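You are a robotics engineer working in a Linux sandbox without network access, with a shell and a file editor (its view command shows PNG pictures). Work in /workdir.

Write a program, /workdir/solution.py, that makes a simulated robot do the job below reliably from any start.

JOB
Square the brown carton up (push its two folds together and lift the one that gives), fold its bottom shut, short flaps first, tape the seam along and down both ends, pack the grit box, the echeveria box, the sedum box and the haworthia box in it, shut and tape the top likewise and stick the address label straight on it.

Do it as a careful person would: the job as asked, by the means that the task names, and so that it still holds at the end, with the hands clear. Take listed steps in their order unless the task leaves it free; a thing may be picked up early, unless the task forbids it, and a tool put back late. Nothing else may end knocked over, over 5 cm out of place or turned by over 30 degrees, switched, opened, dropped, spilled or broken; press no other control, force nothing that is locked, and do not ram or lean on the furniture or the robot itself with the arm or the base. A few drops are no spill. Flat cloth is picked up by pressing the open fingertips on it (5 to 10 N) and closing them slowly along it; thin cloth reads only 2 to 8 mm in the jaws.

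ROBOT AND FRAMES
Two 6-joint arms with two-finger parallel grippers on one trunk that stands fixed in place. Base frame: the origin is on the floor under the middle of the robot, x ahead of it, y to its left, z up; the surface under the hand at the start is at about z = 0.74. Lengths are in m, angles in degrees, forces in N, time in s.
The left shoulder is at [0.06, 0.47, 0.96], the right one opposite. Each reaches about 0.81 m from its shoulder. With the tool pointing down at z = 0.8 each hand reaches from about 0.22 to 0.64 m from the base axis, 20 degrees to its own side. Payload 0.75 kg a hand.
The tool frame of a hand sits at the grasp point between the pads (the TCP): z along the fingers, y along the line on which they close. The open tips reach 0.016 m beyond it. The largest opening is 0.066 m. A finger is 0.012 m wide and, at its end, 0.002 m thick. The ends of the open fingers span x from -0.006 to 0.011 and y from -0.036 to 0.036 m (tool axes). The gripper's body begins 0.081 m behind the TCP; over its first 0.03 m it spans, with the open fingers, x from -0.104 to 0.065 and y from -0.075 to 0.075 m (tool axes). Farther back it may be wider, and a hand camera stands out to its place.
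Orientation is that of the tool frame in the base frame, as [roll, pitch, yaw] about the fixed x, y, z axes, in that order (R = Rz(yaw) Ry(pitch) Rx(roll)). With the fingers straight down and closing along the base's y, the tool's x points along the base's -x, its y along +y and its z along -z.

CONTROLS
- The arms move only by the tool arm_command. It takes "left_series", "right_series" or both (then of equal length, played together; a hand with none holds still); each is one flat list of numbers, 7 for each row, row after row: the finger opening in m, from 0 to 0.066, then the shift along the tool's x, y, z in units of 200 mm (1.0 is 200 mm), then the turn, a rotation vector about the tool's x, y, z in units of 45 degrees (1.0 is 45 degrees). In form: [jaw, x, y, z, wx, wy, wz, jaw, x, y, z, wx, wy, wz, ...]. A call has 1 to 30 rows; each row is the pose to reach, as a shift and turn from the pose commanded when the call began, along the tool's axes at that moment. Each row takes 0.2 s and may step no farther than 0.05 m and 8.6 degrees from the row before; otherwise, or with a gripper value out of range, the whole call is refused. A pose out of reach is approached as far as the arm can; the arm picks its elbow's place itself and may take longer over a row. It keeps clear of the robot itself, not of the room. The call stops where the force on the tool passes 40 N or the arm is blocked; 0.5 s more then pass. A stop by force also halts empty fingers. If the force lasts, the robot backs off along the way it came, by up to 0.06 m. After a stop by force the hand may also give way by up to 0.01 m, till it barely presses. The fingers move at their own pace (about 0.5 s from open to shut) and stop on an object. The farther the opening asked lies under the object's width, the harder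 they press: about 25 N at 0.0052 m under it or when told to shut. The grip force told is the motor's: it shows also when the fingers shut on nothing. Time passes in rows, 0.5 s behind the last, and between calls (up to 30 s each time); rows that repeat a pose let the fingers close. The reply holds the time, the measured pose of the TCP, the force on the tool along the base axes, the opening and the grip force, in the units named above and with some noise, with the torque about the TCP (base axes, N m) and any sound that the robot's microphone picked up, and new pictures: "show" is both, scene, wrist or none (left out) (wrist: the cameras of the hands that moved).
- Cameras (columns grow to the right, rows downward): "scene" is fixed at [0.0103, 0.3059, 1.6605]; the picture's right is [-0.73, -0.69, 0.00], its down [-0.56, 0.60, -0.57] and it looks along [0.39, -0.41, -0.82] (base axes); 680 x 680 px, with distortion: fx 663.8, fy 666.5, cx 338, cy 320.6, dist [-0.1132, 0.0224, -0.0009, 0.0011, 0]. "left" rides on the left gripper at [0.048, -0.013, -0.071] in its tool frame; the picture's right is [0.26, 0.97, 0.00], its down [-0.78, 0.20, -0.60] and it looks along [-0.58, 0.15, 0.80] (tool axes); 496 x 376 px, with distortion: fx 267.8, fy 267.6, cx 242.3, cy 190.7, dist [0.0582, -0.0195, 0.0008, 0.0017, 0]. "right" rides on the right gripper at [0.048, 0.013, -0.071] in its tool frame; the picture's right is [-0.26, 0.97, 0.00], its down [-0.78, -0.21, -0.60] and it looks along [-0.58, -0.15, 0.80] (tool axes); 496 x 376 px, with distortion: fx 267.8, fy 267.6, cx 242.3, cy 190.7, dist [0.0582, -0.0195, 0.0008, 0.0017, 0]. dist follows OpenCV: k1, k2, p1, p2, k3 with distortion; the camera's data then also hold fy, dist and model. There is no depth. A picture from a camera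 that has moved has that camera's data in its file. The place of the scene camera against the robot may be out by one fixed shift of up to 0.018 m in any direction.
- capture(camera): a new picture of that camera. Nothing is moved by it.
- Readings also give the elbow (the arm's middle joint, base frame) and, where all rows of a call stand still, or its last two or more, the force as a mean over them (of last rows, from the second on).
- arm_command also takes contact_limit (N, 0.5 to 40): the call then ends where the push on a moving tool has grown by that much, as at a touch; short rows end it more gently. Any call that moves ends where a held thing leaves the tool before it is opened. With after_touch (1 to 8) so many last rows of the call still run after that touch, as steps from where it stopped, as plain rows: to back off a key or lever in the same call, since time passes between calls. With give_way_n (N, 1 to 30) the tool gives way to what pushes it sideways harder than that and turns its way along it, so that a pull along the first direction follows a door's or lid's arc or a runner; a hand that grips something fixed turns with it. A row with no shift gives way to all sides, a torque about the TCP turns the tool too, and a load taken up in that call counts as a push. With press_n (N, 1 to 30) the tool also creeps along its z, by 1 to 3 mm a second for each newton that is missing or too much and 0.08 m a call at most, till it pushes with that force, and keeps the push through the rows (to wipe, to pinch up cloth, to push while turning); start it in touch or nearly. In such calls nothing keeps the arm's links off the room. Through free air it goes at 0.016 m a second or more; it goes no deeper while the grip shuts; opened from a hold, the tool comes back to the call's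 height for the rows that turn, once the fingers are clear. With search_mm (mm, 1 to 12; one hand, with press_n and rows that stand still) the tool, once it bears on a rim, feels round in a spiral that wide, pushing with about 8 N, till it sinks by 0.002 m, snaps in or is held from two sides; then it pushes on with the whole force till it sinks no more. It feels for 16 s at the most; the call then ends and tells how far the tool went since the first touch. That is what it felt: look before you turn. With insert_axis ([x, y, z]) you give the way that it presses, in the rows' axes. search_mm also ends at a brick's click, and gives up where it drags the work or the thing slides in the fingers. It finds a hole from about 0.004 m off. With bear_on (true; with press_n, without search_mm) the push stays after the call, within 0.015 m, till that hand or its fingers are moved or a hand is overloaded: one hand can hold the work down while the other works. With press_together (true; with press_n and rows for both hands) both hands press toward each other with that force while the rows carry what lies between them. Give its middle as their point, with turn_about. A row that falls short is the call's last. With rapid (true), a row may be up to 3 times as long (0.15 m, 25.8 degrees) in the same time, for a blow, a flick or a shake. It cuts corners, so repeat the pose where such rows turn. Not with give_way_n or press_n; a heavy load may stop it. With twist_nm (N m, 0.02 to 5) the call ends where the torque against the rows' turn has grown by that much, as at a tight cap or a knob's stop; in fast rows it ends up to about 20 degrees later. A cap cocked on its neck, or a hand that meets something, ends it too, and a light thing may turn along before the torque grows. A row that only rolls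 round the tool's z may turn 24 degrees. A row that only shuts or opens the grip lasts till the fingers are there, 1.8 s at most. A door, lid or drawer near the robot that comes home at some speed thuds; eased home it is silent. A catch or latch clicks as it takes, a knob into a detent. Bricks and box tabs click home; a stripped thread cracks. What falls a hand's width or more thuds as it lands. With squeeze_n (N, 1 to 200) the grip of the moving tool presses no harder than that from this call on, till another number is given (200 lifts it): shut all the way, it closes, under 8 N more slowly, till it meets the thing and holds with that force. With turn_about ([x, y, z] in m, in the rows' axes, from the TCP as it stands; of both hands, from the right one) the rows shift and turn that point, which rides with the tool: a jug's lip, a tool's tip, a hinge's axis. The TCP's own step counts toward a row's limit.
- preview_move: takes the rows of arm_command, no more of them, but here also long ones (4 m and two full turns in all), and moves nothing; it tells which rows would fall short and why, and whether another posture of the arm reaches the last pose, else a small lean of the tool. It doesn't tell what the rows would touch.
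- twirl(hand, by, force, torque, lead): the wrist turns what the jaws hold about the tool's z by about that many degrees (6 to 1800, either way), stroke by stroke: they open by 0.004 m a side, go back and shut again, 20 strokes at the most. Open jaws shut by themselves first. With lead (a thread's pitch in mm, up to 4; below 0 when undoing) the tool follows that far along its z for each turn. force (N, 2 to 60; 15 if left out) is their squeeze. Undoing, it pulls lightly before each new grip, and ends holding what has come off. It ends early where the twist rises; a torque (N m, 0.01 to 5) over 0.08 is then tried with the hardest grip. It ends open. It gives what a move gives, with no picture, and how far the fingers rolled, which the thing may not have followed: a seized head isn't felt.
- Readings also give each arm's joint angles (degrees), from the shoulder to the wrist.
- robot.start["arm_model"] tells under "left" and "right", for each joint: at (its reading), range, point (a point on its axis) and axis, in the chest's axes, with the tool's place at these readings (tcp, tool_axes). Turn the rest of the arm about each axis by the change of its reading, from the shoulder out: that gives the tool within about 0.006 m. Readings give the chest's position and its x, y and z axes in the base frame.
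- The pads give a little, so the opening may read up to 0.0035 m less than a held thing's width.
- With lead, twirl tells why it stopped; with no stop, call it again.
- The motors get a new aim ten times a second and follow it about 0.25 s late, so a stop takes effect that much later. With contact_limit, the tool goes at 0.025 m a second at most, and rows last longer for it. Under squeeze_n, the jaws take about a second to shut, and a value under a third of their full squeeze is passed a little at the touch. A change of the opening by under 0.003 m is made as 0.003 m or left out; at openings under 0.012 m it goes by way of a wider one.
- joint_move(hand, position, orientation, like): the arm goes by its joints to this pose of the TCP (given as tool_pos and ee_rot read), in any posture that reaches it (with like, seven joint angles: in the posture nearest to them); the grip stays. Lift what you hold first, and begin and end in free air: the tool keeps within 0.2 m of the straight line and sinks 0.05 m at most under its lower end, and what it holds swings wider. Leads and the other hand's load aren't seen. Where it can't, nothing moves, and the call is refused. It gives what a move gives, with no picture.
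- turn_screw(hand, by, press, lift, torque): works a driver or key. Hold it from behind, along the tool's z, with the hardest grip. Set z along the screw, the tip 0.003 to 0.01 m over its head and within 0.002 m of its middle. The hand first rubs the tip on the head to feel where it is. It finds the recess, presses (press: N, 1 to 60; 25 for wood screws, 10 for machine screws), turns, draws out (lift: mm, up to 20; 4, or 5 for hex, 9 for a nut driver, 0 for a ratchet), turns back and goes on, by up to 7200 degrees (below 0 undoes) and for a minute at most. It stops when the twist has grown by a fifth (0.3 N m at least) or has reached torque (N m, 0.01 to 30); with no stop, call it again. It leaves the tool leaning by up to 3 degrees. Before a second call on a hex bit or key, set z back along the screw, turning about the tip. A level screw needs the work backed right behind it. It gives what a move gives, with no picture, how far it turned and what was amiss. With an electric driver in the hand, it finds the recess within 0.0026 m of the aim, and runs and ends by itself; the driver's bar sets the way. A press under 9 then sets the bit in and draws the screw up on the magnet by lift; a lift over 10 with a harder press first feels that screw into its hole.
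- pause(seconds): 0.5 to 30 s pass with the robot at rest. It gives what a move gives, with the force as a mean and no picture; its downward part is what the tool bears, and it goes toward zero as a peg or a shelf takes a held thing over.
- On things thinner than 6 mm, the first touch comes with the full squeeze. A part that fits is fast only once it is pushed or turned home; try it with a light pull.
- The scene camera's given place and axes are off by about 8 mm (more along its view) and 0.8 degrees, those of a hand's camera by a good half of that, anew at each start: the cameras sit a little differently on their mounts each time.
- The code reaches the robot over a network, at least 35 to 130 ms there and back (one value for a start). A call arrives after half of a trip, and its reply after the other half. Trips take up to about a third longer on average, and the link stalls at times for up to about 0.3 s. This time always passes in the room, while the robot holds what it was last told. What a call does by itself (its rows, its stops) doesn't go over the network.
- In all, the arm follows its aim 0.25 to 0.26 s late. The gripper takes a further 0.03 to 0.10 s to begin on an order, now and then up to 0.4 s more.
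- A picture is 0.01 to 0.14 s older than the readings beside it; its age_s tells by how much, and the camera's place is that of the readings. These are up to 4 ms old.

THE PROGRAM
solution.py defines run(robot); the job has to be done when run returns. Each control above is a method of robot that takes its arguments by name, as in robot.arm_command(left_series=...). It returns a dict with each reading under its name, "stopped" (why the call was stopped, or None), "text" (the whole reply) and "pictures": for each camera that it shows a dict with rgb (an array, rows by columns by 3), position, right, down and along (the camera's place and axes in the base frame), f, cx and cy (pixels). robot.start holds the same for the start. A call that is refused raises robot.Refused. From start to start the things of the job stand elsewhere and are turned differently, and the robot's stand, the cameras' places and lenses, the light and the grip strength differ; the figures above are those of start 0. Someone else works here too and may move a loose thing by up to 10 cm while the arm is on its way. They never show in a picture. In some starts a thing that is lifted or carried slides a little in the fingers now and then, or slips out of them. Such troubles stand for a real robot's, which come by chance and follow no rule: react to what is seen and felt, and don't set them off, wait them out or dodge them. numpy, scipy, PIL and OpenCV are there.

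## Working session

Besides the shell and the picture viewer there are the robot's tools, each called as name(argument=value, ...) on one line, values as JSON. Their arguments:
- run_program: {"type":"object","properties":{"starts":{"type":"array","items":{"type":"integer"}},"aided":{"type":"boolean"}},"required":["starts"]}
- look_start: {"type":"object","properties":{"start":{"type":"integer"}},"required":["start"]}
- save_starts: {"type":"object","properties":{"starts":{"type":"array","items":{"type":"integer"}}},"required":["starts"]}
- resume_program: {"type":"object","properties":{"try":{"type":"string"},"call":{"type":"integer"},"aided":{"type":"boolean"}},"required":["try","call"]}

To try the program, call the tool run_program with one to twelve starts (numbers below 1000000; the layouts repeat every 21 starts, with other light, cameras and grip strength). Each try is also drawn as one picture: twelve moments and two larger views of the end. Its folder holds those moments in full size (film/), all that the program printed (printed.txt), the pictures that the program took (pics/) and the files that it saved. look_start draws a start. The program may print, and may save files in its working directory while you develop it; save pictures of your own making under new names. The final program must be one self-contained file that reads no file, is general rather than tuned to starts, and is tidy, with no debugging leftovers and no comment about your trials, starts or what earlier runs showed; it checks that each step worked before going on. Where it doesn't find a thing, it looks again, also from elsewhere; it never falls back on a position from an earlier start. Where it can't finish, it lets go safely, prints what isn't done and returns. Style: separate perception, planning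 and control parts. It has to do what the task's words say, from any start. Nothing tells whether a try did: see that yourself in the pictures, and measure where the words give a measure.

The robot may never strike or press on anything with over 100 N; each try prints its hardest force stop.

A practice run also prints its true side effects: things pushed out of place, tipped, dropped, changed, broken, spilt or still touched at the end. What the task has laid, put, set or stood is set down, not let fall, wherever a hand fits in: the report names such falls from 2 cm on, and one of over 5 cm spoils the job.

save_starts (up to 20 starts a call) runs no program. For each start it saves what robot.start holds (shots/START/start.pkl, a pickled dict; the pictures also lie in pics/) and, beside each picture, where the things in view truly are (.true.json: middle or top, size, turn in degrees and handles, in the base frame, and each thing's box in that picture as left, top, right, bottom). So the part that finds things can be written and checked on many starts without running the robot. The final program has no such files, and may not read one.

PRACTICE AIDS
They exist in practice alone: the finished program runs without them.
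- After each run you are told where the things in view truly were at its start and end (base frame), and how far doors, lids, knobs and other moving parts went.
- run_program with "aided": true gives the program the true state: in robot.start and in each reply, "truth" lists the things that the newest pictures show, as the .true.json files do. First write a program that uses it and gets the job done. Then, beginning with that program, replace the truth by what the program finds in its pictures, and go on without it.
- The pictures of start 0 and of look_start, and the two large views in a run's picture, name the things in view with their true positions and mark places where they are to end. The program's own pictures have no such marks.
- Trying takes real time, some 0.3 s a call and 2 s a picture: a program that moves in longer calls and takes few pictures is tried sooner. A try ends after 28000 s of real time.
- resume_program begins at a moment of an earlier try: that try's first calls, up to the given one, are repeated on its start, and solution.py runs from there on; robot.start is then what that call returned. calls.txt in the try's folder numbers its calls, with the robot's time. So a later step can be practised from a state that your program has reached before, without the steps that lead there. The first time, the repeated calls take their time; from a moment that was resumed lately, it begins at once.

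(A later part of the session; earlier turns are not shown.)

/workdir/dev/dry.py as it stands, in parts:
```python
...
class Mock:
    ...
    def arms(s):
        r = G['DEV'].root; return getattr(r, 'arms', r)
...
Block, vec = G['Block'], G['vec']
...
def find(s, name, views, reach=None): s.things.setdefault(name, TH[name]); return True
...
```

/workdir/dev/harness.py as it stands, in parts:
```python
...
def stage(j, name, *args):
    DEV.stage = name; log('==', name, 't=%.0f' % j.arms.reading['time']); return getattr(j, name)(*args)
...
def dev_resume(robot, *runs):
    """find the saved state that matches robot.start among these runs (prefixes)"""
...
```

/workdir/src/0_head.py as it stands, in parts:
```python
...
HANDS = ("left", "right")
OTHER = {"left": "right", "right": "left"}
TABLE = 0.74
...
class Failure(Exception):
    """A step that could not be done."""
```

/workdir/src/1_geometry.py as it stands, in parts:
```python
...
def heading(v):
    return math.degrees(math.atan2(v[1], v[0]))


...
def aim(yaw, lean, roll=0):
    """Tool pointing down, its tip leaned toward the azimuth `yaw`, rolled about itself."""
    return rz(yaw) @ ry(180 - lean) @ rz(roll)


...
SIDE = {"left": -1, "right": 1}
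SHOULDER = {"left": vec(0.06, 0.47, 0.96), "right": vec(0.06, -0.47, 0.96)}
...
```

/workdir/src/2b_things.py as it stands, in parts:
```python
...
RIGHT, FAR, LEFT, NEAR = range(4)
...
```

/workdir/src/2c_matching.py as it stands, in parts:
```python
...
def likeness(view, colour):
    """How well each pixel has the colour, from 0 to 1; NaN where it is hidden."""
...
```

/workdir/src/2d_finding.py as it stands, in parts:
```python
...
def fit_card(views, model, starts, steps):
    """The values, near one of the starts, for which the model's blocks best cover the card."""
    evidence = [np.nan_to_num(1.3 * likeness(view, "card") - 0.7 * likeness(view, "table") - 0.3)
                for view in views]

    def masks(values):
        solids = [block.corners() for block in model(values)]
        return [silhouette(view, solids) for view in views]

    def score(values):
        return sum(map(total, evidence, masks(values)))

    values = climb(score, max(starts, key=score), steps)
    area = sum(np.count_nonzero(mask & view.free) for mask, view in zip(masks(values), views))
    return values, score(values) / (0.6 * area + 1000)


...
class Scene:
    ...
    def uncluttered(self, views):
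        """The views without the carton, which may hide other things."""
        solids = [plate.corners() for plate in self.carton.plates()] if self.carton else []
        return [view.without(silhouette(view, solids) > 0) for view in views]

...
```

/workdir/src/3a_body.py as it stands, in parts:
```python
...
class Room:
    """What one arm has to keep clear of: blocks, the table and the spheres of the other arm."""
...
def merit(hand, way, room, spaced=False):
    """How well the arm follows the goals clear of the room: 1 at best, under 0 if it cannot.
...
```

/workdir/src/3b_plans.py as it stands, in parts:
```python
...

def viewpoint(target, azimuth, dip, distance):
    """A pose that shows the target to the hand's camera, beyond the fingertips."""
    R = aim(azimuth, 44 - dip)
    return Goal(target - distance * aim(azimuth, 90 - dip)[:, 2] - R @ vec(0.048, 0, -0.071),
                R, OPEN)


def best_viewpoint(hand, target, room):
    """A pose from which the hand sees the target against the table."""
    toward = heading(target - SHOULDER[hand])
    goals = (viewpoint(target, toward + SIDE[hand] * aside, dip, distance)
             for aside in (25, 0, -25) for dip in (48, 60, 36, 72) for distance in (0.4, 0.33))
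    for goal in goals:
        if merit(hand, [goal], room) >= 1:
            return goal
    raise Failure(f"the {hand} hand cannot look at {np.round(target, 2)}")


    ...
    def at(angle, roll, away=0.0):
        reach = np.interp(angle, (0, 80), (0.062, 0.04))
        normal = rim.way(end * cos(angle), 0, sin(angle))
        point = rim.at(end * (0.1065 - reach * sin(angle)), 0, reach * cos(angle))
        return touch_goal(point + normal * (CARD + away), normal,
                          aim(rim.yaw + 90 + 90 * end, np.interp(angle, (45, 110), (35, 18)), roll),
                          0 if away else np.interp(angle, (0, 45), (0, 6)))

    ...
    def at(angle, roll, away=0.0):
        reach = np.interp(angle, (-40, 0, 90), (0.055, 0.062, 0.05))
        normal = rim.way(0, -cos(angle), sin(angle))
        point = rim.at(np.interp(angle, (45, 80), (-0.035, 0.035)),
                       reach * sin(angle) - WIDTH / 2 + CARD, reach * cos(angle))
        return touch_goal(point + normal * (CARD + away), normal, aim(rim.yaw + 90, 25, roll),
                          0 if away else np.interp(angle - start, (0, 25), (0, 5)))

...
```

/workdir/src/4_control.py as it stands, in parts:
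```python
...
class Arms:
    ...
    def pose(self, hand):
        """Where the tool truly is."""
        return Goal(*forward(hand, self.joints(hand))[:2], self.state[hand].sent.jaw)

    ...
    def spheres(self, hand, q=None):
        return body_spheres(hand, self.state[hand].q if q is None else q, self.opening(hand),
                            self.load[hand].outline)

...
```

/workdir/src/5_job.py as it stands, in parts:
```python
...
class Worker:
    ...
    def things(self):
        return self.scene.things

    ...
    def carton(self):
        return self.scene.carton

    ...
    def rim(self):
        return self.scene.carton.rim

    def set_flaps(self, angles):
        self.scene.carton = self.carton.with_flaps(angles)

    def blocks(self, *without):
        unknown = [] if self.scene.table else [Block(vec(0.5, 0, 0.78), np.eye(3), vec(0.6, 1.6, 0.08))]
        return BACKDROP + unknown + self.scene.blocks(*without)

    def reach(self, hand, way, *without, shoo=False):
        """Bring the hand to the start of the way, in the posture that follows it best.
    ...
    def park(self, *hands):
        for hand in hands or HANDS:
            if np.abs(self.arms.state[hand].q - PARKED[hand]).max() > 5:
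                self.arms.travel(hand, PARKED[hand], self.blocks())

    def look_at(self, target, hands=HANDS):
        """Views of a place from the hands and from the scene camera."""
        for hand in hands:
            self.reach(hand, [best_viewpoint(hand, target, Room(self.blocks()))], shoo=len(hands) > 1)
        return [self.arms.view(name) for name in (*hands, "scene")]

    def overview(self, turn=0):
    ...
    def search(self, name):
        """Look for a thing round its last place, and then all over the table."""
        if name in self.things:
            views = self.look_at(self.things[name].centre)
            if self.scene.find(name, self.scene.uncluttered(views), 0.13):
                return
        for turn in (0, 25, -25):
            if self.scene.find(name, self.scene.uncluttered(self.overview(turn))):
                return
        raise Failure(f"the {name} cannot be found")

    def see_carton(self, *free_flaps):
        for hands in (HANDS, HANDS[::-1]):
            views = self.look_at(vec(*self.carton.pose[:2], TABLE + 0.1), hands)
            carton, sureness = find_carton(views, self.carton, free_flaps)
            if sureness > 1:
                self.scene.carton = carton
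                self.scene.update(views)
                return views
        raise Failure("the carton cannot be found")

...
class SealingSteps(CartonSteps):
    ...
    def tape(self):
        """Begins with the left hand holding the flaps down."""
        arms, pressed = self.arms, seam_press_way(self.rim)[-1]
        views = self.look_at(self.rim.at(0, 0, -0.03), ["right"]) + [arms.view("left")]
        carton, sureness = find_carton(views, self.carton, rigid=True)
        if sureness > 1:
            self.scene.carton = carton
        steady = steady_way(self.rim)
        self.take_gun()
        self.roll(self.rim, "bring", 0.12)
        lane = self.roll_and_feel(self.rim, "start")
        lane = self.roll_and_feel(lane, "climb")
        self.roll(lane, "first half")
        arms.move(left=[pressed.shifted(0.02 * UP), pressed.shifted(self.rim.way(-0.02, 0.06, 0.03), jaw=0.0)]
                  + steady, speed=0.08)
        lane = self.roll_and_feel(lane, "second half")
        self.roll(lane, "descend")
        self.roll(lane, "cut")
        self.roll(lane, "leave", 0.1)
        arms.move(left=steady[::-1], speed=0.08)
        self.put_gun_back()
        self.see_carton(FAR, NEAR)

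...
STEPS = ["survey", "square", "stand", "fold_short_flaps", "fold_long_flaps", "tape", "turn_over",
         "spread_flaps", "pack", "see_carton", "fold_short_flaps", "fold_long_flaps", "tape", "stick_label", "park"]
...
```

```bash
cd /workdir && cat src/4_control.py dev/harness.py go lg dev/st.py dev/vw.py
```

```text
# ----------------------------------------------------------------------------
# Control
# ----------------------------------------------------------------------------

STIFFNESS = np.radians(vec(80, 215, 215, 55, 105, 26))
FRICTION_LAG = vec(0.2, 0.52, 0.35, 0.12, 0.11, 0.2)
SAG = vec(0, 0.17, 0.13, 0.7, 0.45, 0.9)
ROW_TIME = 0.2


def joint_torques(hand, q, force, point):
    axes, points = joint_axes(hand, q)
    return (axes * np.cross(point - points, force)).sum(1)


def gravity_torques(hand, q):
    _, R, elbow, wrist = forward(hand, q)
    links = ((7.8, 0.3 * SHOULDER[hand] + 0.7 * elbow, 2), (7.2, 0.4 * elbow + 0.6 * wrist, 4),
             (7.8, wrist + R @ vec(-0.012, 0, 0.085), 6))
    return sum(joint_torques(hand, q, -weight * UP, centre) * (np.arange(6) < joints)
               for weight, centre, joints in links)


@dataclass
class Load:
    """What a hand holds, in the tool's axes."""
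    weight: float = 0.0
    centre: np.ndarray = field(default_factory=lambda: np.zeros(3))
    point: np.ndarray = field(default_factory=lambda: vec(0, 0, TIP))      # where it pushes
    outline: np.ndarray = field(default_factory=lambda: np.zeros((0, 3)))


@dataclass
class ArmState:
    goal: Goal          # where the tool truly is to be
    q: np.ndarray       # the true joint angles for that
    sent: Goal          # the pose that the robot was last told
    drift: np.ndarray   # which way each joint last moved, from -1 to 1


class Arms:
    """Moves the arms to true poses, making up for offsets, sag, friction and softness."""

    def __init__(self, robot, calibration):
        self.robot, self.calibration = robot, calibration
        self.reading = dict(robot.start)
        self.load = {hand: Load() for hand in HANDS}
        self.settled = True
        self.state = {}
        for hand in HANDS:
            self.state[hand] = ArmState(None, None, self.read_pose(hand, OPEN), np.zeros(6))
            self.rest_here(hand)

    def call(self, name, **arguments):
        reply = getattr(self.robot, name)(**arguments)
        self.reading.update(reply)
        self.settled = name in ("pause", "capture")
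        return reply

    def read_joints(self, hand):
        return np.delete(np.array(self.reading[hand + "_joint angles"], float), 2)

    def read_pose(self, hand, jaw=None):
        R = Rotation.from_euler("xyz", self.reading[hand + "_ee_rot"], degrees=True).as_matrix()
        return Goal(np.array(self.reading[hand + "_tool_pos"], float), R, jaw)

    def joints(self, hand):
        return self.read_joints(hand) + self.calibration.offsets(hand)

    def pose(self, hand):
        """Where the tool truly is."""
        return Goal(*forward(hand, self.joints(hand))[:2], self.state[hand].sent.jaw)

    def goal(self, hand):
        return self.state[hand].goal

    def opening(self, hand):
        return self.reading[hand + "_grip_width"]

    def force(self, hand):
        return np.array(self.reading[hand + "_force"], float)

    def rest_here(self, hand):
        self.state[hand].goal, self.state[hand].q = self.pose(hand), self.joints(hand)

    def view(self, name):
        """A new picture, placed by the calibration and with the arms marked in it."""
        if not self.settled:
            self.pause(0.5)
        picture = self.call("capture", camera=name)["pictures"][name]
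        view = View(name, picture, None if name == "scene" else self.read_joints(name))
        self.calibration.place(view)
        hide_robot(view, {h: self.joints(h) for h in HANDS}, {h: self.opening(h) for h in HANDS})
        return view

    def pause(self, seconds):
        self.call("pause", seconds=seconds)

    def order(self, hand, q, goal, drift):
        """The joint angles to ask for, so that the joints come to q."""
        tcp, R = forward(hand, q)[:2]
        load = self.load[hand]
        torque = (joint_torques(hand, q, goal.push, tcp + R @ load.point)
                  + joint_axes(hand, q)[0] @ goal.twist
                  + joint_torques(hand, q, load.weight * UP, tcp + R @ load.centre))
        return (q - self.calibration.offsets(hand) - SAG * gravity_torques(hand, q)
                + FRICTION_LAG * drift + torque / STIFFNESS)

    def swing(self, hand, q):
        """Go to these joint angles through free air; False if the arm has not come to them."""
        state = self.state[hand]
        drift = np.clip(state.drift + (q - state.q) / FRICTION_LAG, -1, 1)
        goal = Goal(*forward(hand, q)[:2], state.sent.jaw)
        asked = self.order(hand, q, goal, drift)
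        p, R = forward(hand, asked)[:2]
        try:
            reply = self.call("joint_move", hand=hand, position=p.tolist(),
                              orientation=Rotation.from_matrix(R).as_euler("xyz", True).tolist(),
                              like=np.insert(asked, 2, 0).tolist())
        except self.robot.Refused:
            return False
        self.state[hand] = ArmState(goal, q, Goal(p, R, goal.jaw), drift)
        if reply["stopped"]:
            self.halted(hand)
            raise Failure(f"the {hand} arm was stopped on its way")
        if np.abs(self.joints(hand) - q).max() > 8:
            self.rest_here(hand)
            return False
        return True

    def halted(self, hand):
        self.state[hand].sent = self.read_pose(hand, self.state[hand].sent.jaw)
        self.rest_here(hand)

    def spheres(self, hand, q=None):
        return body_spheres(hand, self.state[hand].q if q is None else q, self.opening(hand),
                            self.load[hand].outline)

    def travel(self, hand, q, blocks):
        """Go to these joint angles, round the blocks and the other arm."""
        room = Room(blocks, self.spheres(OTHER[hand]))
        for stride in (0.6, 0.4, 0.25, 0.15):
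            start = self.state[hand].q
            legs = find_way(start, q, lambda q: room.gap(*self.spheres(hand, q)))
            if legs is None:
                break
            if all(self.swing(hand, stop) for a, b in zip([start] + legs, legs)
                   for stop in stops_between(a, b, stride)):
                return
        raise Failure(f"the {hand} arm finds no free way")

    def glide(self, hand, goal, blocks):
        """Go smoothly to a goal, round the blocks and the other arm, with the wrist bent one way."""
        room, start = Room(blocks, self.spheres(OTHER[hand])), self.state[hand].q
        end = inverse(hand, goal.p, goal.R, start[4] < 0)

        def gap(q):
            bend = q[4] * np.sign(start[4])
            return min(room.gap(*self.spheres(hand, q)), bend / 500)

        legs = None if end is None else find_way(start, end, gap, 0.035)
        if legs is None:
            raise Failure(f"the {hand} arm finds no free way")
        self.move(**{hand: joint_way(hand, [start] + legs, goal.jaw)})

    def move(self, speed=0.15, spin=35, hold=1, options=None, **ways):
        """Lead the hands through their goals, together."""
        ways = {hand: way if isinstance(way, list) else [way] for hand, way in ways.items()}
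        goals = {hand: [self.goal(hand)] for hand in ways}
        for k in range(max(map(len, ways.values()))):
            legs = {hand: (goals[hand][-1], way[min(k, len(way) - 1)])
                    for hand, way in ways.items()}
            count = max(steps_between(a, b, speed * ROW_TIME, spin * ROW_TIME)
                        for a, b in legs.values())
            for hand, (a, b) in legs.items():
                goals[hand] += between(a, b if b.jaw is not None else replace(b, jaw=a.jaw), count)
        states = {hand: self.states_for(hand, way[1:] + way[-1:] * hold)
                  for hand, way in goals.items()}
        rows = self.rows_for(states)
        size = math.ceil(len(rows) / math.ceil(len(rows) / 30))
        for k in range(0, len(rows), size):
            self.play(rows[k:k + size], options or {})

    def states_for(self, hand, goals):
        states = [self.state[hand]]
        for goal in goals:
            last = states[-1]
            q = inverse_near(hand, goal.p, goal.R, last.q)
            if joint_margin(q) < -4:
                raise Failure(f"the {hand} arm cannot reach {np.round(goal.p, 3)}")
            drift = np.clip(last.drift + (q - last.q) / FRICTION_LAG, -1, 1)
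            asked = np.clip(self.order(hand, q, goal, drift), JOINT_LOW + 1, JOINT_HIGH - 1)
            states.append(ArmState(goal, q, Goal(*forward(hand, asked)[:2], goal.jaw), drift))
        return states

    @staticmethod
    def rows_for(states):
        """One state of each moving arm a row; steps that are too long are divided."""
        rows = []
        for k in range(1, len(next(iter(states.values())))):
            count = max(steps_between(s[k - 1].sent, s[k].sent, 0.047, 8.2)
                        for s in states.values())
            parts = {hand: between(s[k - 1].sent, s[k].sent, count) for hand, s in states.items()}
            rows += [{hand: replace(states[hand][k], sent=parts[hand][i]) for hand in states}
                     for i in range(count)]
        return rows

    def play(self, rows, options):
        arguments = dict(options)
        for hand in rows[0]:
            start = self.state[hand].sent
            arguments[hand + "_series"] = [
                float(value) for sent in (row[hand].sent for row in rows)
                for value in (sent.jaw, *((sent.p - start.p) @ start.R / 0.2),
                              *(turn_of(start.R.T @ sent.R) / 45))]
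        reply = self.call("arm_command", **arguments)
        finished = not reply["stopped"] and not any("out of reach" in key for key in reply)
        for hand, state in rows[-1].items():
            self.state[hand] = state
            if not finished:
                self.halted(hand)
        if not finished:
            raise Failure(f"a move was stopped: {reply['stopped'] or 'out of reach'}")

    def perform(self, legs):
        for leg in legs:
            self.move(**leg)

    def give(self, hand, direction):
        """How far the fingertips yield for each newton along a direction."""
        state = self.state[hand]
        levers = joint_torques(hand, state.q, direction, state.goal.tip)
        return math.radians(levers @ (levers / STIFFNESS))

    def lag(self, hand):
        """How far the point that pushes is behind its goal."""
        goal, pose = self.goal(hand), self.pose(hand)
        return goal.p - pose.p + (goal.R - pose.R) @ self.load[hand].point

    def lead(self, most, speed=0.05, **ways):
        """Go from goal to goal, pushing harder or less hard, by up to `most`, as the lag shows."""
        extra = dict.fromkeys(ways, 0.0)
        for goals in zip(*ways.values()):
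            pushing = {hand: unit(goal.push) for hand, goal in zip(ways, goals) if goal.push.any()}
            self.move(speed, hold=0, **{
                hand: replace(goal, push=goal.push + extra[hand] * pushing.get(hand, 0))
                for hand, goal in zip(ways, goals)})
            for hand, along in pushing.items():
                more = 0.7 * (self.lag(hand) @ along) / self.give(hand, along)
                extra[hand] = np.clip(extra[hand] + np.clip(more, -2, 3), -3, most)

    def easiest(self, hand, ways):
        """The way that the arm follows best from its present posture."""
        state = self.state[hand]
        return max(ways, key=lambda way: ease(follow(hand, densified([state.goal] + way), state.q)))

    def shift(self, hand, shift, **how):
        self.move(**{hand: self.goal(hand).shifted(shift)}, **how)

    def grip(self, hand, jaw, squeeze=200, rows=3):
        self.move(**{hand: replace(self.goal(hand), jaw=jaw)}, hold=rows,
                  options={"squeeze_n": squeeze})
        return self.opening(hand)
import pickle as _pk, types as _ty, time as _time, sys as _sys, traceback as _tb
np.set_printoptions(precision=4, suppress=True, linewidth=170)
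_G = globals()
class _P(_pk.Pickler):
    def persistent_id(s, o):
        if o is DEV.robot: return 'robot'
        if isinstance(o, type) and _G.get(o.__name__) is o and o.__module__ == Goal.__module__: return 'cls:' + o.__name__
class _U(_pk.Unpickler):
    def persistent_load(s, k): return DEV.robot if k == 'robot' else _G[k[4:]]
DEV = _ty.SimpleNamespace(robot=None, n=0, truth={}, root=None, mem={}, views=[], stage='', dry=False, watch=True, depth=0, file=None)
def log(*a):
    if DEV.dry: return
    if DEV.file is None: DEV.file = open('log.txt', 'w', buffering=1)
    print(DEV.n, *a, file=DEV.file)
def dev_save():
    if DEV.dry: return
    with open('st.pkl', 'ab') as f:
        import io; b = io.BytesIO(); _P(b).dump((DEV.root, DEV.truth, DEV.mem)); _pk.dump((DEV.n, b.getvalue()), f)
def dev_load(robot, run, n):
    import glob, io
    DEV.robot = robot; DEV.n = n
    with open('/workdir/runs/%sst.pkl' % run if run.endswith('/') else glob.glob('/workdir/runs/%s*/st.pkl' % run)[0], 'rb') as f:
        while True:
            k, b = _pk.load(f)
            if k == n: break
    DEV.root, DEV.truth, DEV.mem = _U(io.BytesIO(b)).load()
    c = DEV.root.arms.calibration
    if not hasattr(c, 'casts'): c.casts = dict(left=vec(-0.1, 0.12), right=vec(0, 0.05), scene=vec(-0.02, 0.08))
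    return DEV.root
def dev_new(robot):
    DEV.robot = robot; dev_note(robot.start); j = DEV.root = JOB(robot)
    for k in ('pictures', 'truth'): j.arms.reading.pop(k, None)
    return j
def dev_note(r):
    for t in r.get('truth') or []:
        k = t['name'].replace('brown carton ', ''); old = DEV.truth.get(k)
        if old and 'centre' in t and 'now' not in t and 'centre' in old and norm(vec(*t['centre']) - old['centre']) > 0.012 and DEV.root is not None:
            d = min(norm(DEV.root.arms.pose(h).p - old['centre']) for h in HANDS)
            if k != 'red tape gun' or 'gun' in DEV.root.things: log('   MOVED', k, old['centre'], old.get('yaw'), '->', t['centre'], t.get('yaw'), 'tilt', t.get('tilt'), 'since', old['n'], 'hand %.2f' % d)
        DEV.truth[k] = dict(t, n=DEV.n)
_call, _view, _move, _lead = Arms.call, Arms.view, Arms.move, Arms.lead
def _dev_call(self, name, **kw):
    if DEV.root is not None: dev_save()
    try: r = _call(self, name, **kw)
    except Exception as e: log('   REFUSED', name, str(e)[:200]); raise
    DEV.n += 1; dev_note(r); self.reading.pop('pictures', None); self.reading.pop('truth', None); DEV.last = r
    odd = {k: x for k, x in r.items() if k not in ('text', 'truth', 'pictures', 'time', 'taken') and x is not None and not k.startswith(('left_', 'right_', 'chest', 'left joints', 'right joints', 'stops so', 'stopped in'))}
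    if odd: log('   ODD', name, str(odd)[:200])
    return r
def _dev_view(self, name, tag='', quick=False):
    settled = self.settled
    if quick: self.settled = True
    v = _view(self, name); picture = DEV.last['pictures'][name]
    if quick: self.settled = settled
    DEV.views.append(dict(n=DEV.n, stage=DEV.stage, tag=tag or _sys._getframe(1).f_code.co_name, quick=quick, name=name, told=v.told, K=v.K, dist=picture['dist'], read={h: self.read_joints(h) for h in HANDS}, jaw={h: self.opening(h) for h in HANDS}, truth=dict(DEV.truth), sum=int(np.asarray(picture['rgb']).astype(np.int64).sum())))
    return v
def tube():
    t = DEV.truth; L, R_ = vec(*t['left wall']['centre']), vec(*t['right wall']['centre'])
    X = unit(R_ - L); Z = -vec(*t['left wall']['axis']); Z = unit(Z - X * (Z @ X))
    return (L + R_) / 2, np.column_stack([X, np.cross(Z, X), Z])
def flaps(which=''):
    return ' '.join('%s=%d%s' % (''.join(w[0] for w in k.split()), round(t['now']), '' if DEV.n - t.get('n', 0) < 4 else '?') for k, t in sorted(DEV.truth.items()) if 'now' in t and (which in k or k == 'left wall'))
def mm(v): return '[%s]' % ' '.join('%d' % round(1000 * x) for x in v)
def true_text():
    try: c, K = tube()
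    except KeyError: return ''
    j = DEV.root; top = j.carton is not None and j.carton.stance == 'upright'
    return '| %s %.0f Z%s %s' % (mm(c), heading(K[:, 0]), '[%.1f %.1f %.1f]' % tuple(K[:, 2]), flaps('top' if top else 'bottom'))
def true_gun(a):
    g = DEV.truth['red tape gun']; P = a.pose('right'); c, h = ((vec(*x) - P.p) @ P.R for x in (g['centre'], g['handles'][0]))
    u = unit(c - h); z = unit(np.cross(u, vec(0, -1, 0))); T = np.column_stack([u, np.cross(z, u), z]) @ rz(-10.3)
    return Block(c, T, GUN), DEV.n - g['n'] < 2
def tell(a, tag, hands):
    if DEV.dry: return
    if DEV.watch: a.view('scene', tag, True)
    log(tag, *['%s e%s F%s w%.0f' % (h[0].upper(), mm(a.pose(h).p - a.goal(h).p), mm(a.force(h) / 1000), 1000 * a.opening(h)) for h in hands], true_roller(a) if tag.startswith('roll') else true_text())
def _wrap(f):
    def g(self, *a, **k):
        fr = _sys._getframe(1); small = fr.f_code.co_name == 'grip' and fr.f_back.f_code.co_name == 'reach'
        while fr.f_code.co_name in ('grip', 'shift', 'perform'): fr = fr.f_back
        DEV.depth += 1
        try: return f(self, *a, **k)
        finally:
            DEV.depth -= 1
            if not DEV.depth and not small: tell(self, fr.f_code.co_name, [h for h in HANDS if h in k])
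    return g
Arms.call, Arms.view, Arms.move, Arms.lead = _dev_call, _dev_view, _wrap(_move), _wrap(_lead)
def _spy(name, text):
    f = _G[name]
    def g(*a, **k):
        t = _time.time(); r = f(*a, **k)
        if not DEV.dry: log('  ', name, text(r, *a), '%.1fs' % (_time.time() - t))
        return r
    _G[name] = g
def _pose(p): return '%s %.1f' % (mm(p[:2]), p[2])
_spy('find_carton', lambda r, *a: '%s skew %.0f flaps %s sure %.2f %s' % (_pose(r[0].pose), r[0].skew, np.round(r[0].flaps), r[1], true_text()))
def _gun_text(r, *a):
    s = 'roller %s was %s sure %.2f' % (mm(r[0].at(*ROLLER)), mm(a[2].at(*ROLLER)), r[1])
    if 'red tape gun' in DEV.truth: b, fresh = true_gun(DEV.root.arms); s += ' true %s %s' % (mm(b.at(*ROLLER)), fresh)
    return s
_spy('find_held_gun', _gun_text)
_spy('best_transfer', lambda r, *a: r and '%s %s to %s' % (r[0], r[1], _pose(pose_of(r[2]))))
_spy('squaring_place', lambda r, *a: r and '%s -> %s' % (_pose(pose_of(lower_wall(a[0]))), _pose(pose_of(lower_wall(r)))))
TRUE = dict({k: k + ' box' for k in BOX_SIZES}, gun='red tape gun', label='address label')
_search = Scene.search
def _dev_search(self, name, views, poses):
    b, s = _search(self, name, views, poses); t = DEV.truth.get(TRUE.get(name))
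    e = 'err %s %.0f' % (mm(b.centre[:2] - t['centre'][:2]), wrap(b.yaw - t['yaw'], 180)) if t else ''
    log('   see', name, _sys._getframe(1).f_code.co_name, _sys._getframe(2).f_code.co_name, len(views), _pose(pose_of(b)), 'sure %.2f' % s, e)
    return b, s
Scene.search = _dev_search
def stage(j, name, *args):
    DEV.stage = name; log('==', name, 't=%.0f' % j.arms.reading['time']); return getattr(j, name)(*args)
def run(robot):
    t = _time.time()
    try: trial(robot)
    except Exception as e:
        if DEV.dry: raise
        log(_tb.format_exc()); print('FAILED in', DEV.stage, repr(e)[:150])
    finally:
        if DEV.root is not None:
            dev_save(); print('end at call', DEV.n, 'real %.0f s' % (_time.time() - t))
            if not DEV.dry: _pk.dump((DEV.root.arms.calibration.x, DEV.views), open('views.pkl', 'wb'))
JOB = SealingSteps
def dev_resume(robot, *runs):
    """find the saved state that matches robot.start among these runs (prefixes)"""
    import glob, io
    DEV.robot = robot
    if DEV.dry: return dev_load(robot, *DRY)
    best = None
    for f in [f for r in runs for f in glob.glob('/workdir/runs/%s*/calls.txt' % r)]:
        for line in open(f):
            w = line.split()
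            if len(w) > 2 and w[0].isdigit() and abs(float(w[1]) - robot.start['time']) < 0.35:
                try: j = dev_load(robot, f.split('/')[-2] + '/', int(w[0]))
                except (EOFError, IndexError): continue
                d = sum(np.abs(np.array(j.arms.reading[h + '_joint angles']) - robot.start[h + '_joint angles']).max() for h in HANDS) + abs(j.arms.reading['time'] - robot.start['time'])
                if best is None or d <= best[0]: best = d, f.split('/')[-2] + '/', int(w[0])
    j = dev_load(robot, *best[1:]); log('resumed', best); return j
def true_roller(a):
    b, fresh = true_gun(a); P = a.pose('right'); c, K = tube(); rim = DEV.root.rim
    X = K[:, 0] * np.sign(K[:, 0] @ rim.R[:, 0]); R = rz(heading(X)); top = vec(c[0], c[1], rim.centre[2])
    return 'roller true %s%s est %s tool %s' % (mm((P.p + P.R @ b.at(*ROLLER) - top) @ R), '' if fresh else '?', mm((P.p + P.R @ DEV.root.held_gun.at(*ROLLER) - rim.centre) @ rim.R), mm(b.at(*ROLLER)))
#!/bin/sh
cd /workdir && python3 dev/build.py dev/harness.py tmp/e.py && python3 dev/dry.py $1 2>&1 | tail -${2:-8}
#!/bin/sh
# lg RUN [from] [to] : compact log
awk -v a=${2:-0} -v b=${3:-99999} '($1+0>=a && $1+0<=b) || !/^[0-9]/' /workdir/runs/$1*/log.txt | grep -v "^  \|^Trace" | sed -E 's/ Z\[-?0\.0 -?0\.0 -?1\.0\]//; s/ [0-9.]+s$//; s/(b|f|l|r)(b|t)f=/\1/g; s/ +/ /g; s/fold_//; s/_flaps//' | cut -c1-170
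"""offline: load a saved state.  from st import *; j = load('036', 124)"""
import sys, pickle, types; sys.path.insert(0, '/workdir/dev')
import build as _b
exec(compile(_b.source() + open('/workdir/dev/harness.py').read(), 'all_src', 'exec'))
DEV.dry = True
def load(run, n): return dev_load(types.SimpleNamespace(), run, n)
"""load the views of a run: V = views('042') -> list of View with .meta, calibrated"""
from st import *
import glob, pickle, os
def views(run, cal=None):
    d = '/workdir/runs/' + run if os.path.isdir('/workdir/runs/' + run) else glob.glob('/workdir/runs/%s*' % run)[0]; x, M = pickle.load(open(d + '/views.pkl', 'rb'))
    F = sorted(glob.glob(d + '/pics/*.png'), key=lambda f: int(f.split('/')[-1].split('_')[0])); ims = {}
    for f in F:
        im = cv2.imread(f)[..., ::-1].copy(); ims.setdefault(int(im.astype(np.int64).sum()), (im, f))
    C = Calibration(); C.x = x if cal is None else cal; out = []
    for m in M:
        if m['sum'] not in ims: continue
        K = m['K']; pic = dict(rgb=ims[m['sum']][0], position=m['told'][0], right=m['told'][1][0], down=m['told'][1][1], along=m['told'][1][2], f=K[0, 0], fy=K[1, 1], cx=K[0, 2], cy=K[1, 2], dist=m['dist'])
        v = View(m['name'], pic, None if m['name'] == 'scene' else m['read'][m['name']]); C.place(v)
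        v.meta = m; v.file = ims[m['sum']][1]; v.q = {h: m['read'][h] + C.offsets(h) for h in HANDS}; hide_robot(v, v.q, m['jaw']); out.append(v)
    if len({v.name for v in out}) == 3: C.balance([v for c in C.casts for v in [v for v in out if v.name == c][:12]]); [C.place(v) for v in out]
    global CAL; CAL = C
    return out
def sheet(ims, cols, name='/workdir/tmp/m.png'):
    H = max(i.shape[0] for i in ims); W = max(i.shape[1] for i in ims); M = np.zeros(((len(ims) + cols - 1) // cols * H, cols * W, 3), np.uint8)
    for k, im in enumerate(ims): M[k // cols * H:k // cols * H + im.shape[0], k % cols * W:k % cols * W + im.shape[1]] = im
    cv2.imwrite(name, M[..., ::-1])
def canvas(v, s=1.0, box=None):
    x0, y0, x1, y1 = box or (0, 0, v.rgb.shape[1], v.rgb.shape[0])
    im = cv2.resize(v.rgb[y0:y1, x0:x1], None, fx=s, fy=s, interpolation=cv2.INTER_CUBIC if s >= 1 else cv2.INTER_AREA)
    return im, lambda P: ((v.project(P) - (x0, y0) + 0.5) * s - 0.5)
def dots(im, px, col, r=1):
    for p in np.reshape(px, (-1, 2)):
        if np.abs(p).max() < 5000: cv2.circle(im, (int(p[0] * 8), int(p[1] * 8)), int(r * 8), col, -1, cv2.LINE_AA, 3)
```

```bash
cd /workdir && cat tmp/s3.py tmp/v.py tmp/c2.py; ./lg 066 480 | grep -v "see .* update\|MOVED" | grep -i "find_carton\|==" ; grep find_carton runs/066*/log.txt | cut -c1-200; ./py tmp/v.py 066 4 0.5 | tail -5 | cut -c1-1500
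```

```text
from vw import *
import sys
V = {v.meta['n']: v for v in views(sys.argv[1])}; A, B = [], []
for n in map(int, sys.argv[2:]):
    v = V[n]; box = None
    if v.name == 'scene': c = np.clip(v.project(vec(0.42, -0.15, 0.85)).astype(int), (200, 150), (480, 530)); box = (c[0] - 200, c[1] - 150, c[0] + 200, c[1] + 150)
    A.append(canvas(v, 0.66 if box is None else 0.82, box)[0])
    ev = np.uint8(255 * np.dstack([np.nan_to_num(likeness(v, 'card')), np.nan_to_num(likeness(v, 'table')), 0.4 * ~v.free]))
    w = copy.copy(v); w.rgb = ev; B.append(canvas(w, 0.66 if box is None else 0.82, box)[0])
k = 4 if len(A) % 3 else 3
sheet([im for i in range(0, len(A), k) for L in (A, B) for im in (L[i:i + k] + [L[0] * 0] * k)[:k]], k)
"""v.py RUN cols scale n1 n2 ... : pictures by call number (scene ones cropped round the carton)"""
from vw import *
import sys
V = views(sys.argv[1]); cols, sc = int(sys.argv[2]), float(sys.argv[3]); ims = []
if not sys.argv[4:]: print(' '.join('%d%s' % (v.meta['n'], v.name[0]) for v in V)); sys.exit()
for n in map(int, sys.argv[4:]):
    v = min(V, key=lambda v: abs(v.meta['n'] - n))
    if v.name == 'scene':
        c = np.clip(v.project(vec(0.42, -0.16, 0.85)).astype(int), (165, 125), (680 - 165, 680 - 125)); im = canvas(v, sc * 1.5, (c[0] - 165, c[1] - 125, c[0] + 165, c[1] + 125))[0]
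    else: im = canvas(v, sc)[0]
    cv2.putText(im, '%d %s' % (v.meta['n'], v.meta['tag']), (4, 14), 0, 0.45, (255, 255, 0), 1); ims.append(im)
sheet(ims, cols)
from vw import *
import vw, time
def truec(v, stance):
    DEV.truth = v.meta['truth']; c, K = tube(); w = 'top' if stance == 'upright' else 'bottom'
    return c, wrap(heading(K[:, 0]) + 48, 180) - 48, flaps(w)
for run in ('061', '063', '066'):
    V = views(run); print(run, {k: v.round(2) for k, v in vw.CAL.casts.items()})
    for i, v in enumerate(V):
        m = v.meta
        if m['tag'] in ('look_at', 'begin') and v.name == 'scene' and m['stage'] != 'pack':
            vs = [u for u in V[max(0, i - 2):i + 1] if u.meta['tag'] == m['tag'] and m['n'] - u.meta['n'] < 3]
            j = load(glob.glob('runs/%s*' % run)[0].split('/')[1] + '/', m['n'] - 1)
            if j.carton is None: continue
            t = time.time(); free = (FAR, NEAR) if m['tag'] == 'look_at' and j.carton.stance != 'lying' else ()
            c, s = find_carton(vs, j.carton, free, rigid=m['tag'] == 'begin'); T = truec(v, c.stance)
            print(' ', m['n'], m['stage'][:12], m['tag'], len(vs), mm(c.pose[:2] - T[0][:2]), '%.1f' % wrap(c.pose[2] - T[1]), 'skew %.0f' % c.skew, np.round(c.flaps), T[2], 'sure %.2f' % s, '%.1fs' % (time.time() - t))
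        if m['tag'] == 'approach' and m['stage'] == 'pack':
            j = load(glob.glob('runs/%s*' % run)[0].split('/')[1] + '/', m['n'] - 1); P = forward(v.name, v.q[v.name])[0]
            name = min(j.boxes(), key=lambda k: norm(j.things[k].centre - P)); j.scene.search = lambda *a: _s(j.scene, *a)
            import st; _s = st._search
            b, s = j.scene.refit(name, j.scene.uncluttered([v])); t = m['truth'][name + ' box']
            print('     ', m['n'], name, mm(b.centre[:2] - t['centre'][:2]), '%.0f' % wrap(b.yaw - t['yaw'], 180), 'sure %.2f' % s)
501 find_carton [411 -150] -45.4 skew -2 flaps [ 0. -20. 0. 1.] sure 1.15 | [409 -147 790] -45 b-40 f-22 l0 lw=92 r0
501 == pack t=653
764 == see_carton t=949
774 find_carton [410 -152] -45.8 skew -2 flaps [ 0. -20. 0. 1.] sure 0.93 | [408 -149 790] -45 b-40 f-22 l0 lw=92 r0
780 find_carton [410 -152] -46.1 skew -1 flaps [ 0. -20. 0. 1.] sure 0.93 | [408 -149 790] -45 b-40 f-22 l0 lw=92 r0
358    find_carton [413 -165] -46.9 skew 0 flaps [90 90 90 90] sure 1.02 | [408 -162 864] -47 Z[-0.0 0.0 -1.0] bbf=90 fbf=90 lbf=90 lw=92 rbf=90 0.2s
423    find_carton [416 -169] -46.1 skew 2 flaps [90. 82. 90. 84.] sure 1.13 | [414 -164 864] -46 Z[-0.0 0.0 -1.0] bbf=90 fbf=90 lbf=90 lw=92 rbf=90 0.4s
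435    find_carton [415 -167] -45.8 skew 2 flaps [90. 82. 90. 84.] sure 0.96 | [414 -164 864] -46 Z[-0.0 0.0 -1.0] bbf=90 fbf=90 lbf=90 lw=92 rbf=90 0.2s
464    find_carton [407 -153] -45.0 skew -2 flaps [0 0 0 0] sure 1.22 | [404 -149 790] -45 Z[-0.0 0.0 1.0] btf=1 ftf=1 ltf=0 lw=92 rtf=0 0.2s
477    find_carton [408 -154] -45.8 skew -2 flaps [0 0 0 0] sure 0.80 | [404 -149 790] -45 Z[-0.0 0.0 1.0] btf=1 ftf=1 ltf=0 lw=92 rtf=0 0.3s
501    find_carton [411 -150] -45.4 skew -2 flaps [  0. -20.   0.   1.] sure 1.15 | [409 -147 790] -45 Z[-0.0 0.0 1.0] btf=-40 ftf=-22 ltf=0 lw=92 rtf=0 0.4s
774    find_carton [410 -152] -45.8 skew -2 flaps [  0. -20.   0.   1.] sure 0.93 | [408 -149 790] -45 Z[-0.0 0.0 1.0] btf=-40 ftf=-22 ltf=0 lw=92 rtf=0 0.3s
780    find_carton [410 -152] -46.1 skew -1 flaps [  0. -20.   0.   1.] sure 0.93 | [408 -149 790] -45 Z[-0.0 0.0 1.0] btf=-40 ftf=-22 ltf=0 lw=92 rtf=0 0.3s
356r 357s 358l 364r 366s 368s 370s 373s 375l 376s 378s 380s 383s 385s 387s 389s 392s 394s 396s 398s 400s 402s 405s 407s 409s 411s 413s 421l 422r 423s 433l 434r 435s 437s 439s 441s 444s 446s 448s 450s 452s 462l 463r 464s 475l 476r 477s 479s 487s 490s 499l 500r 501s 506l 508s 510s 512s 517s 519s 521s 523s 533r 535s 537s 539s 544s 546s 548s 550s 557l 559s 561s 563s 566s 568s 570s 572s 583r 591l 592r 593s 598s 600s 602s 604s 611l 612r 613s 620l 622s 624s 626s 630s 632s 634s 636s 646r 648s 650s 652s 658s 660s 662s 664s 670l 672s 674s 676s 679s 681s 683s 685s 696r 698s 700s 702s 706s 708s 710s 712s 719l 721s 723s 725s 729s 731s 733s 735s 746r 748s 750s 752s 758s 760s 762s 764s 772l 773r 774s 778r 779l 780s
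```

```bash
cd /workdir && ./py tmp/s3.py 066 499 500 501 421 422 423
```

```text
(no output)
```

View /workdir/tmp/m.png

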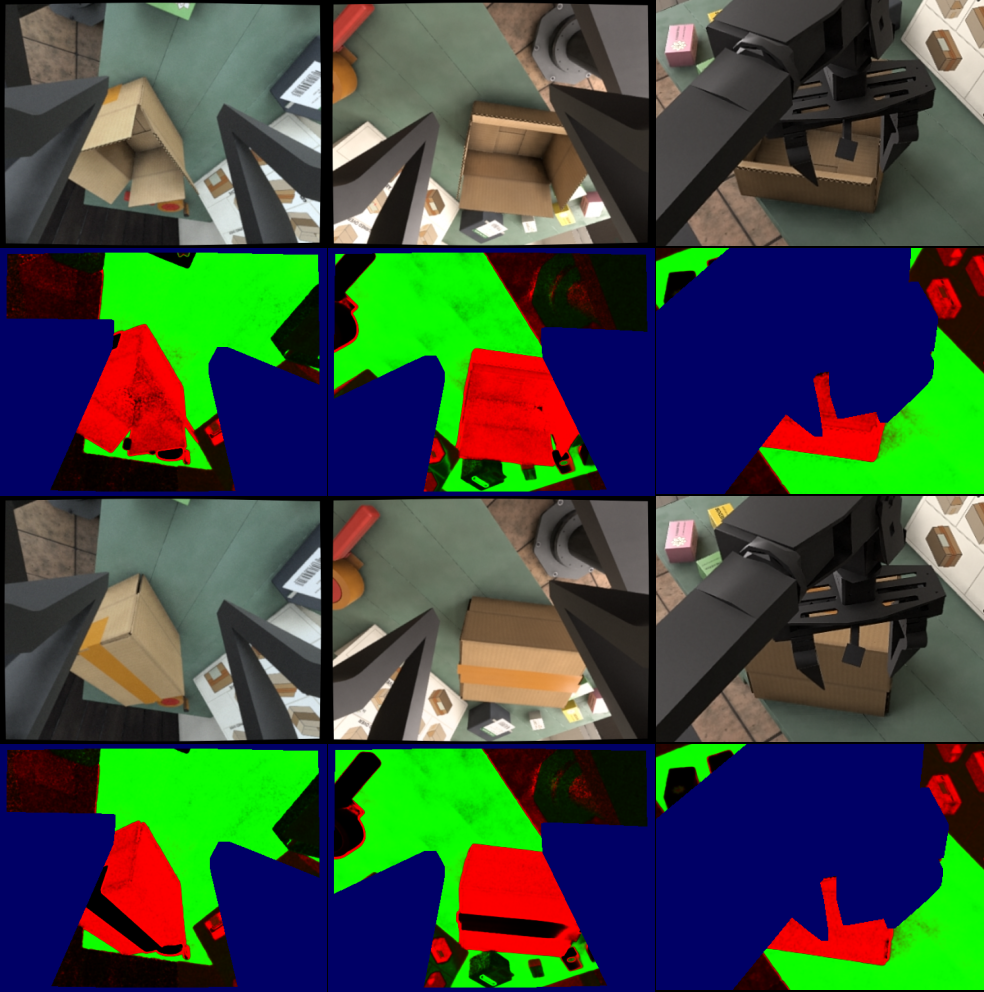

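```bash
cd /workdir && cp -r src old/src_ctx8 && python3 - <<'E'
import re
def sub(f, a, b, n=1):
    s = open(f).read(); assert s.count(a) >= 1, (f, a); open(f, 'w').write(s.replace(a, b) if n == 0 else s.replace(a, b, n))
sub('src/3b_plans.py', '''def viewpoint(target, azimuth, dip, distance):
    """A pose that shows the target to the hand's camera, beyond the fingertips."""
    R = aim(azimuth, 44 - dip)''', '''def viewpoint(target, azimuth, dip, distance, off=46):
    """A pose that shows the target to the hand's camera, `off` the line of the fingers."""
    R = aim(azimuth, 90 - off - dip)''')
sub('src/3b_plans.py', '''    """A pose from which the hand sees the target against the table."""
    toward = heading(target - SHOULDER[hand])
    goals = (viewpoint(target, toward + SIDE[hand] * aside, dip, distance)
             for aside in (25, 0, -25) for dip in (48, 60, 36, 72) for distance in (0.4, 0.33))
    for goal in goals:
        if merit(hand, [goal], room) >= 1:
            return goal
    raise Failure(f"the {hand} hand cannot look at {np.round(target, 2)}")
''', '''    """A pose from which the hand sees the target against the table; None if there is none."""
    toward = heading(target - SHOULDER[hand])
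    goals = (viewpoint(target, toward + SIDE[hand] * aside, dip, distance, 24)
             for aside in (15, 0, -25) for dip in (55, 45, 65, 35) for distance in (0.42, 0.35))
    return next((goal for goal in goals if merit(hand, [goal], room) >= 1), None)
''')
sub('src/5_job.py', '''    def look_at(self, target, hands=HANDS):
        """Views of a place from the hands and from the scene camera."""
        for hand in hands:
            self.reach(hand, [best_viewpoint(hand, target, Room(self.blocks()))], shoo=len(hands) > 1)
        return [self.arms.view(name) for name in (*hands, "scene")]
''', '''    def glance(self, hand, target):
        """The hand's view of a place, in a list that is empty where it cannot get one."""
        goal = best_viewpoint(hand, target, Room(self.blocks(), self.arms.spheres(OTHER[hand])))
        if goal is None:
            return []
        self.reach(hand, [goal])
        return [self.arms.view(hand)]

    def looks_at(self, target):
        """Views of a place, and then more of them. The left arm would hide it from the scene camera."""
        self.park("left")
        views = self.glance("right", target) + [self.arms.view("scene")]
        if len(views) > 1:
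            yield views
        yield views + self.glance("left", target)
''')
sub('src/5_job.py', '''            views = self.look_at(self.things[name].centre)
            if self.scene.find(name, self.scene.uncluttered(views), 0.13):
                return
''', '''            *_, views = self.looks_at(self.things[name].centre)
            if self.scene.find(name, self.scene.uncluttered(views), 0.13):
                return
''')
sub('src/5_job.py', '''        for hands in (HANDS, HANDS[::-1]):
            views = self.look_at(vec(*self.carton.pose[:2], TABLE + 0.1), hands)
            carton''', '''        for views in self.looks_at(vec(*self.carton.pose[:2], TABLE + 0.1)):
            carton''')
sub('src/5_job.py', '''views = self.look_at(self.rim.at(0, 0, -0.03), ["right"]) + [arms.view("left")]''', '''views = self.glance("right", self.rim.at(0, 0, -0.03)) + [arms.view(name) for name in ("left", "scene")]''')
sub('src/2d_finding.py', '''    evidence = [np.nan_to_num(1.3 * likeness(view, "card") - 0.7 * likeness(view, "table") - 0.3)
                for view in views]''', '''    evidence = [np.nan_to_num(1.3 * np.maximum(likeness(view, "card"), 0.5 * likeness(view, "orange"))
                              - 0.7 * likeness(view, "table") - 0.3) for view in views]''')
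E
cat > tmp/e.py <<'E'
DRY = ('066_start10/', 764)
def trial(robot):
    j = dev_resume(robot, '066'); j.set_flaps({NEAR: -40})
    stage(j, 'see_carton', FAR, NEAR)
    for s in STEPS[10:]: stage(j, s)
E
cat dev/dry.py; ./go 13
```

```text
"""run solution.py against an ideal mock robot (catches errors and reach failures)"""
import sys; sys.path.insert(0, '/workdir/dev')
import runpy, os, sys, pickle, numpy as np, io, contextlib
from scipy.spatial.transform import Rotation
os.makedirs('/tmp/dry', exist_ok=True); os.chdir('/tmp/dry')
G = runpy.run_path('/workdir/solution.py'); G = G['run'].__globals__
START = pickle.load(open('/workdir/shots/13/start.pkl', 'rb'))
class Mock:
    class Refused(Exception): pass
    start = START; width = 0.021
    def arms(s):
        r = G['DEV'].root; return getattr(r, 'arms', r)
    def out(s, h, p, R, jaw, near):
        q = G['inverse_near'](h, p, R, near)
        if q is None: print('   MOCK: out of reach', h, p); q = near
        return {h + '_tool_pos': list(p), h + '_ee_rot': list(Rotation.from_matrix(R).as_euler('xyz', True)), h + '_joint angles': list(np.insert(q, 2, 0)), h + '_grip_width': jaw or s.width}
    def arm_command(s, **k):
        r = {'stopped': None}; a = s.arms()
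        if 'squeeze_n' in k: s.width = 0.0465 if k['squeeze_n'] < 100 else 0.021
        for h in ('left', 'right'):
            if h + '_series' in k:
                rows = np.reshape(k[h + '_series'], (-1, 7)); st = a.state[h].sent; q = a.read_joints(h); assert len(rows) <= 30
                for row in rows:
                    p, R = st.p + st.R @ row[1:4] * 0.2, st.R @ G['turned'](row[4:] * 45); o = s.out(h, p, R, row[0], q); q = np.delete(o[h + '_joint angles'], 2)
                r.update(o)
        s.check(r)
        return r
    def check(s, r):
        a = s.arms(); q = {h: np.delete(r.get(h + '_joint angles', a.reading[h + '_joint angles']), 2) + a.calibration.offsets(h) for h in ('left', 'right')}
        L, R = (G['body_spheres'](h, q[h], a.state[h].sent.jaw) for h in q); g = (G['cdist'](L[0], R[0]) - L[1][:, None] - R[1]).min()
        if g < 0.03: print('   MOCK: arms %.0f mm apart after call' % (g * 1000), G['DEV'].n + 1)
    def joint_move(s, hand, position, orientation, like):
        return dict(s.out(hand, np.array(position), Rotation.from_euler('xyz', orientation, True).as_matrix(), s.arms().opening(hand), np.delete(like, 2)), stopped=None)
    def capture(s, camera): return {'pictures': START['pictures'], 'stopped': None}
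    def pause(s, seconds): return {'stopped': None}
G['DEV'].dry = True; G['Calibration'].solve = G['Calibration'].balance = lambda *a: None
Block, vec = G['Block'], G['vec']
TH = {k: Block(*b) for k, b in pickle.load(open('/workdir/tmp/gauged.pkl', 'rb'))[int(sys.argv[1]) if sys.argv[1:] else 13].items()}
G['find_table'] = lambda v: Block(vec(0.6, -0.2, 0.24), np.eye(3), vec(0.7, 1.3, 1))
def find(s, name, views, reach=None): s.things.setdefault(name, TH[name]); return True
G['Scene'].find = find; G['Scene'].refit = lambda s, name, views: (s.things[name], 2); G['Scene'].update = lambda *a: None
G['find_carton'] = lambda v, c, *a, **k: (c, 2); G['find_held_gun'] = lambda v, t, h: (h, 2)
exec(open('/workdir/dev/dry_more.py').read())
G['run'](Mock()); print('dry run ok, calls up to', G['DEV'].n)
end at call 908 real 2 s
dry run ok, calls up to 908
```

resume_program(try="066_start10", call=764, aided=true)

```text
start 10: the program ran to its end; ended at 949 s after 0 calls; force stops 0; side effects: none; picture: runs/067_start10/film.png
truly, at the start (base frame, m): brown carton middle [0.44, -0.105, 0.742], turned -76.0 degrees; grit box middle [0.581, 0.243, 0.756], turned -111.0 degrees; brown carton inside top [0.399, -0.115, 0.818], turned -76.0 degrees; echeveria box middle [0.383, 0.095, 0.76], turned -169.0 degrees; sedum box middle [0.444, 0.252, 0.76], turned 82.0 degrees; haworthia box middle [0.525, 0.133, 0.76], turned 48.0 degrees; address label middle [0.667, 0.105, 0.815], turned -87.0 degrees; brown carton left bottom flap middle [0.352, -0.091, 0.748], turned to 0.0 degrees (shut 90.0, open 0.0); brown carton front bottom flap middle [0.356, -0.126, 0.742], turned to 0.0 degrees (shut 90.0, open 0.0); brown carton left wall middle [0.432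, -0.071, 0.748], turned to 2.0 degrees (shut 90.0, open 0.0); brown carton left top flap middle [0.512, -0.051, 0.748], turned to 0.0 degrees (shut 90.0, open 0.0); brown carton back bottom flap middle [0.392, -0.271, 0.751], turned to 0.0 degrees (shut 90.0, open 0.0); brown carton front top flap middle [0.524, -0.084, 0.742], turned to 0.0 degrees (shut 90.0, open 0.0); brown carton back wall middle [0.476, -0.25, 0.751], turned to 178.0 degrees (shut 90.0, open 0.0); brown carton right bottom flap middle [0.405, -0.304, 0.744], turned to -0.0 degrees (shut 90.0, open 0.0); brown carton right wall middle [0.485, -0.285, 0.744], turned to 2.0 degrees (shut 90.0, open 0.0)
truly, at the end (base frame, m): brown carton middle [0.464, -0.097, 0.79], turned -46.0 degrees; grit box middle [0.472, -0.158, 0.763], turned 135.0 degrees; brown carton inside top [0.409, -0.15, 0.748], turned -46.0 degrees; echeveria box middle [0.395, -0.071, 0.767], turned -42.0 degrees; sedum box middle [0.428, -0.201, 0.767], turned -45.0 degrees; haworthia box middle [0.356, -0.127, 0.767], turned 134.0 degrees; address label middle [0.667, 0.105, 0.815], turned -87.0 degrees; brown carton back top flap middle [0.332, -0.217, 0.867], turned to -40.2 degrees (shut 90.0, open 0.0); brown carton front top flap middle [0.474, -0.087, 0.874], turned to -21.3 degrees (shut 90.0, open 0.0); brown carton right top flap middle [0.485, -0.228, 0.872], turned to -0.0 degrees (shut 90.0, open 0.0); brown carton back wall middle [0.35, -0.199, 0.79], turned to 87.6 degrees (shut 90.0, open 0.0); brown carton left wall middle [0.329, -0.068, 0.79], turned to 92.4 degrees (shut 90.0, open 0.0); brown carton right wall middle [0.485, -0.228, 0.79], turned to 92.4 degrees (shut 90.0, open 0.0); brown carton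 back bottom flap middle [0.377, -0.173, 0.742], turned to 90.1 degrees (shut 90.0, open 0.0); brown carton left bottom flap middle [0.354, -0.097, 0.746], turned to 89.8 degrees (shut 90.0, open 0.0); brown carton front bottom flap middle [0.437, -0.123, 0.742], turned to 90.1 degrees (shut 90.0, open 0.0)
truly, parts that move: brown carton left bottom flap turns from 90 (shut) to 0 (open) degrees: 0 at the start, 0 to 90 on the way, 89.8 at the end; brown carton front bottom flap turns from 90 (shut) to 0 (open) degrees: 0 at the start, 0 to 90.3 on the way, 90.1 at the end; brown carton left wall turns from 90 (shut) to 0 (open) degrees: 2 at the start, 2 to 92.4 on the way, 92.4 at the end; brown carton left top flap turns from 90 (shut) to 0 (open) degrees: 0 at the start, 0 to 0 on the way, 0 at the end; brown carton back bottom flap turns from 90 (shut) to 0 (open) degrees: 0 at the start, 0 to 90.3 on the way, 90.1 at the end; brown carton front top flap turns from 90 (shut) to 0 (open) degrees: 0 at the start, -41.4 to 2.4 on the way, -21.3 at the end; brown carton back wall turns from 90 (shut) to 0 (open) degrees: 178 at the start, 87.6 to 178 on the way, 87.6 at the end; brown carton right bottom flap turns from 90 (shut) to 0 (open) degrees: -0 at the start, -0 to 90 on the way, 89.8 at the end
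FAILED in  TypeError("'NoneType' object is not subscriptable")
```

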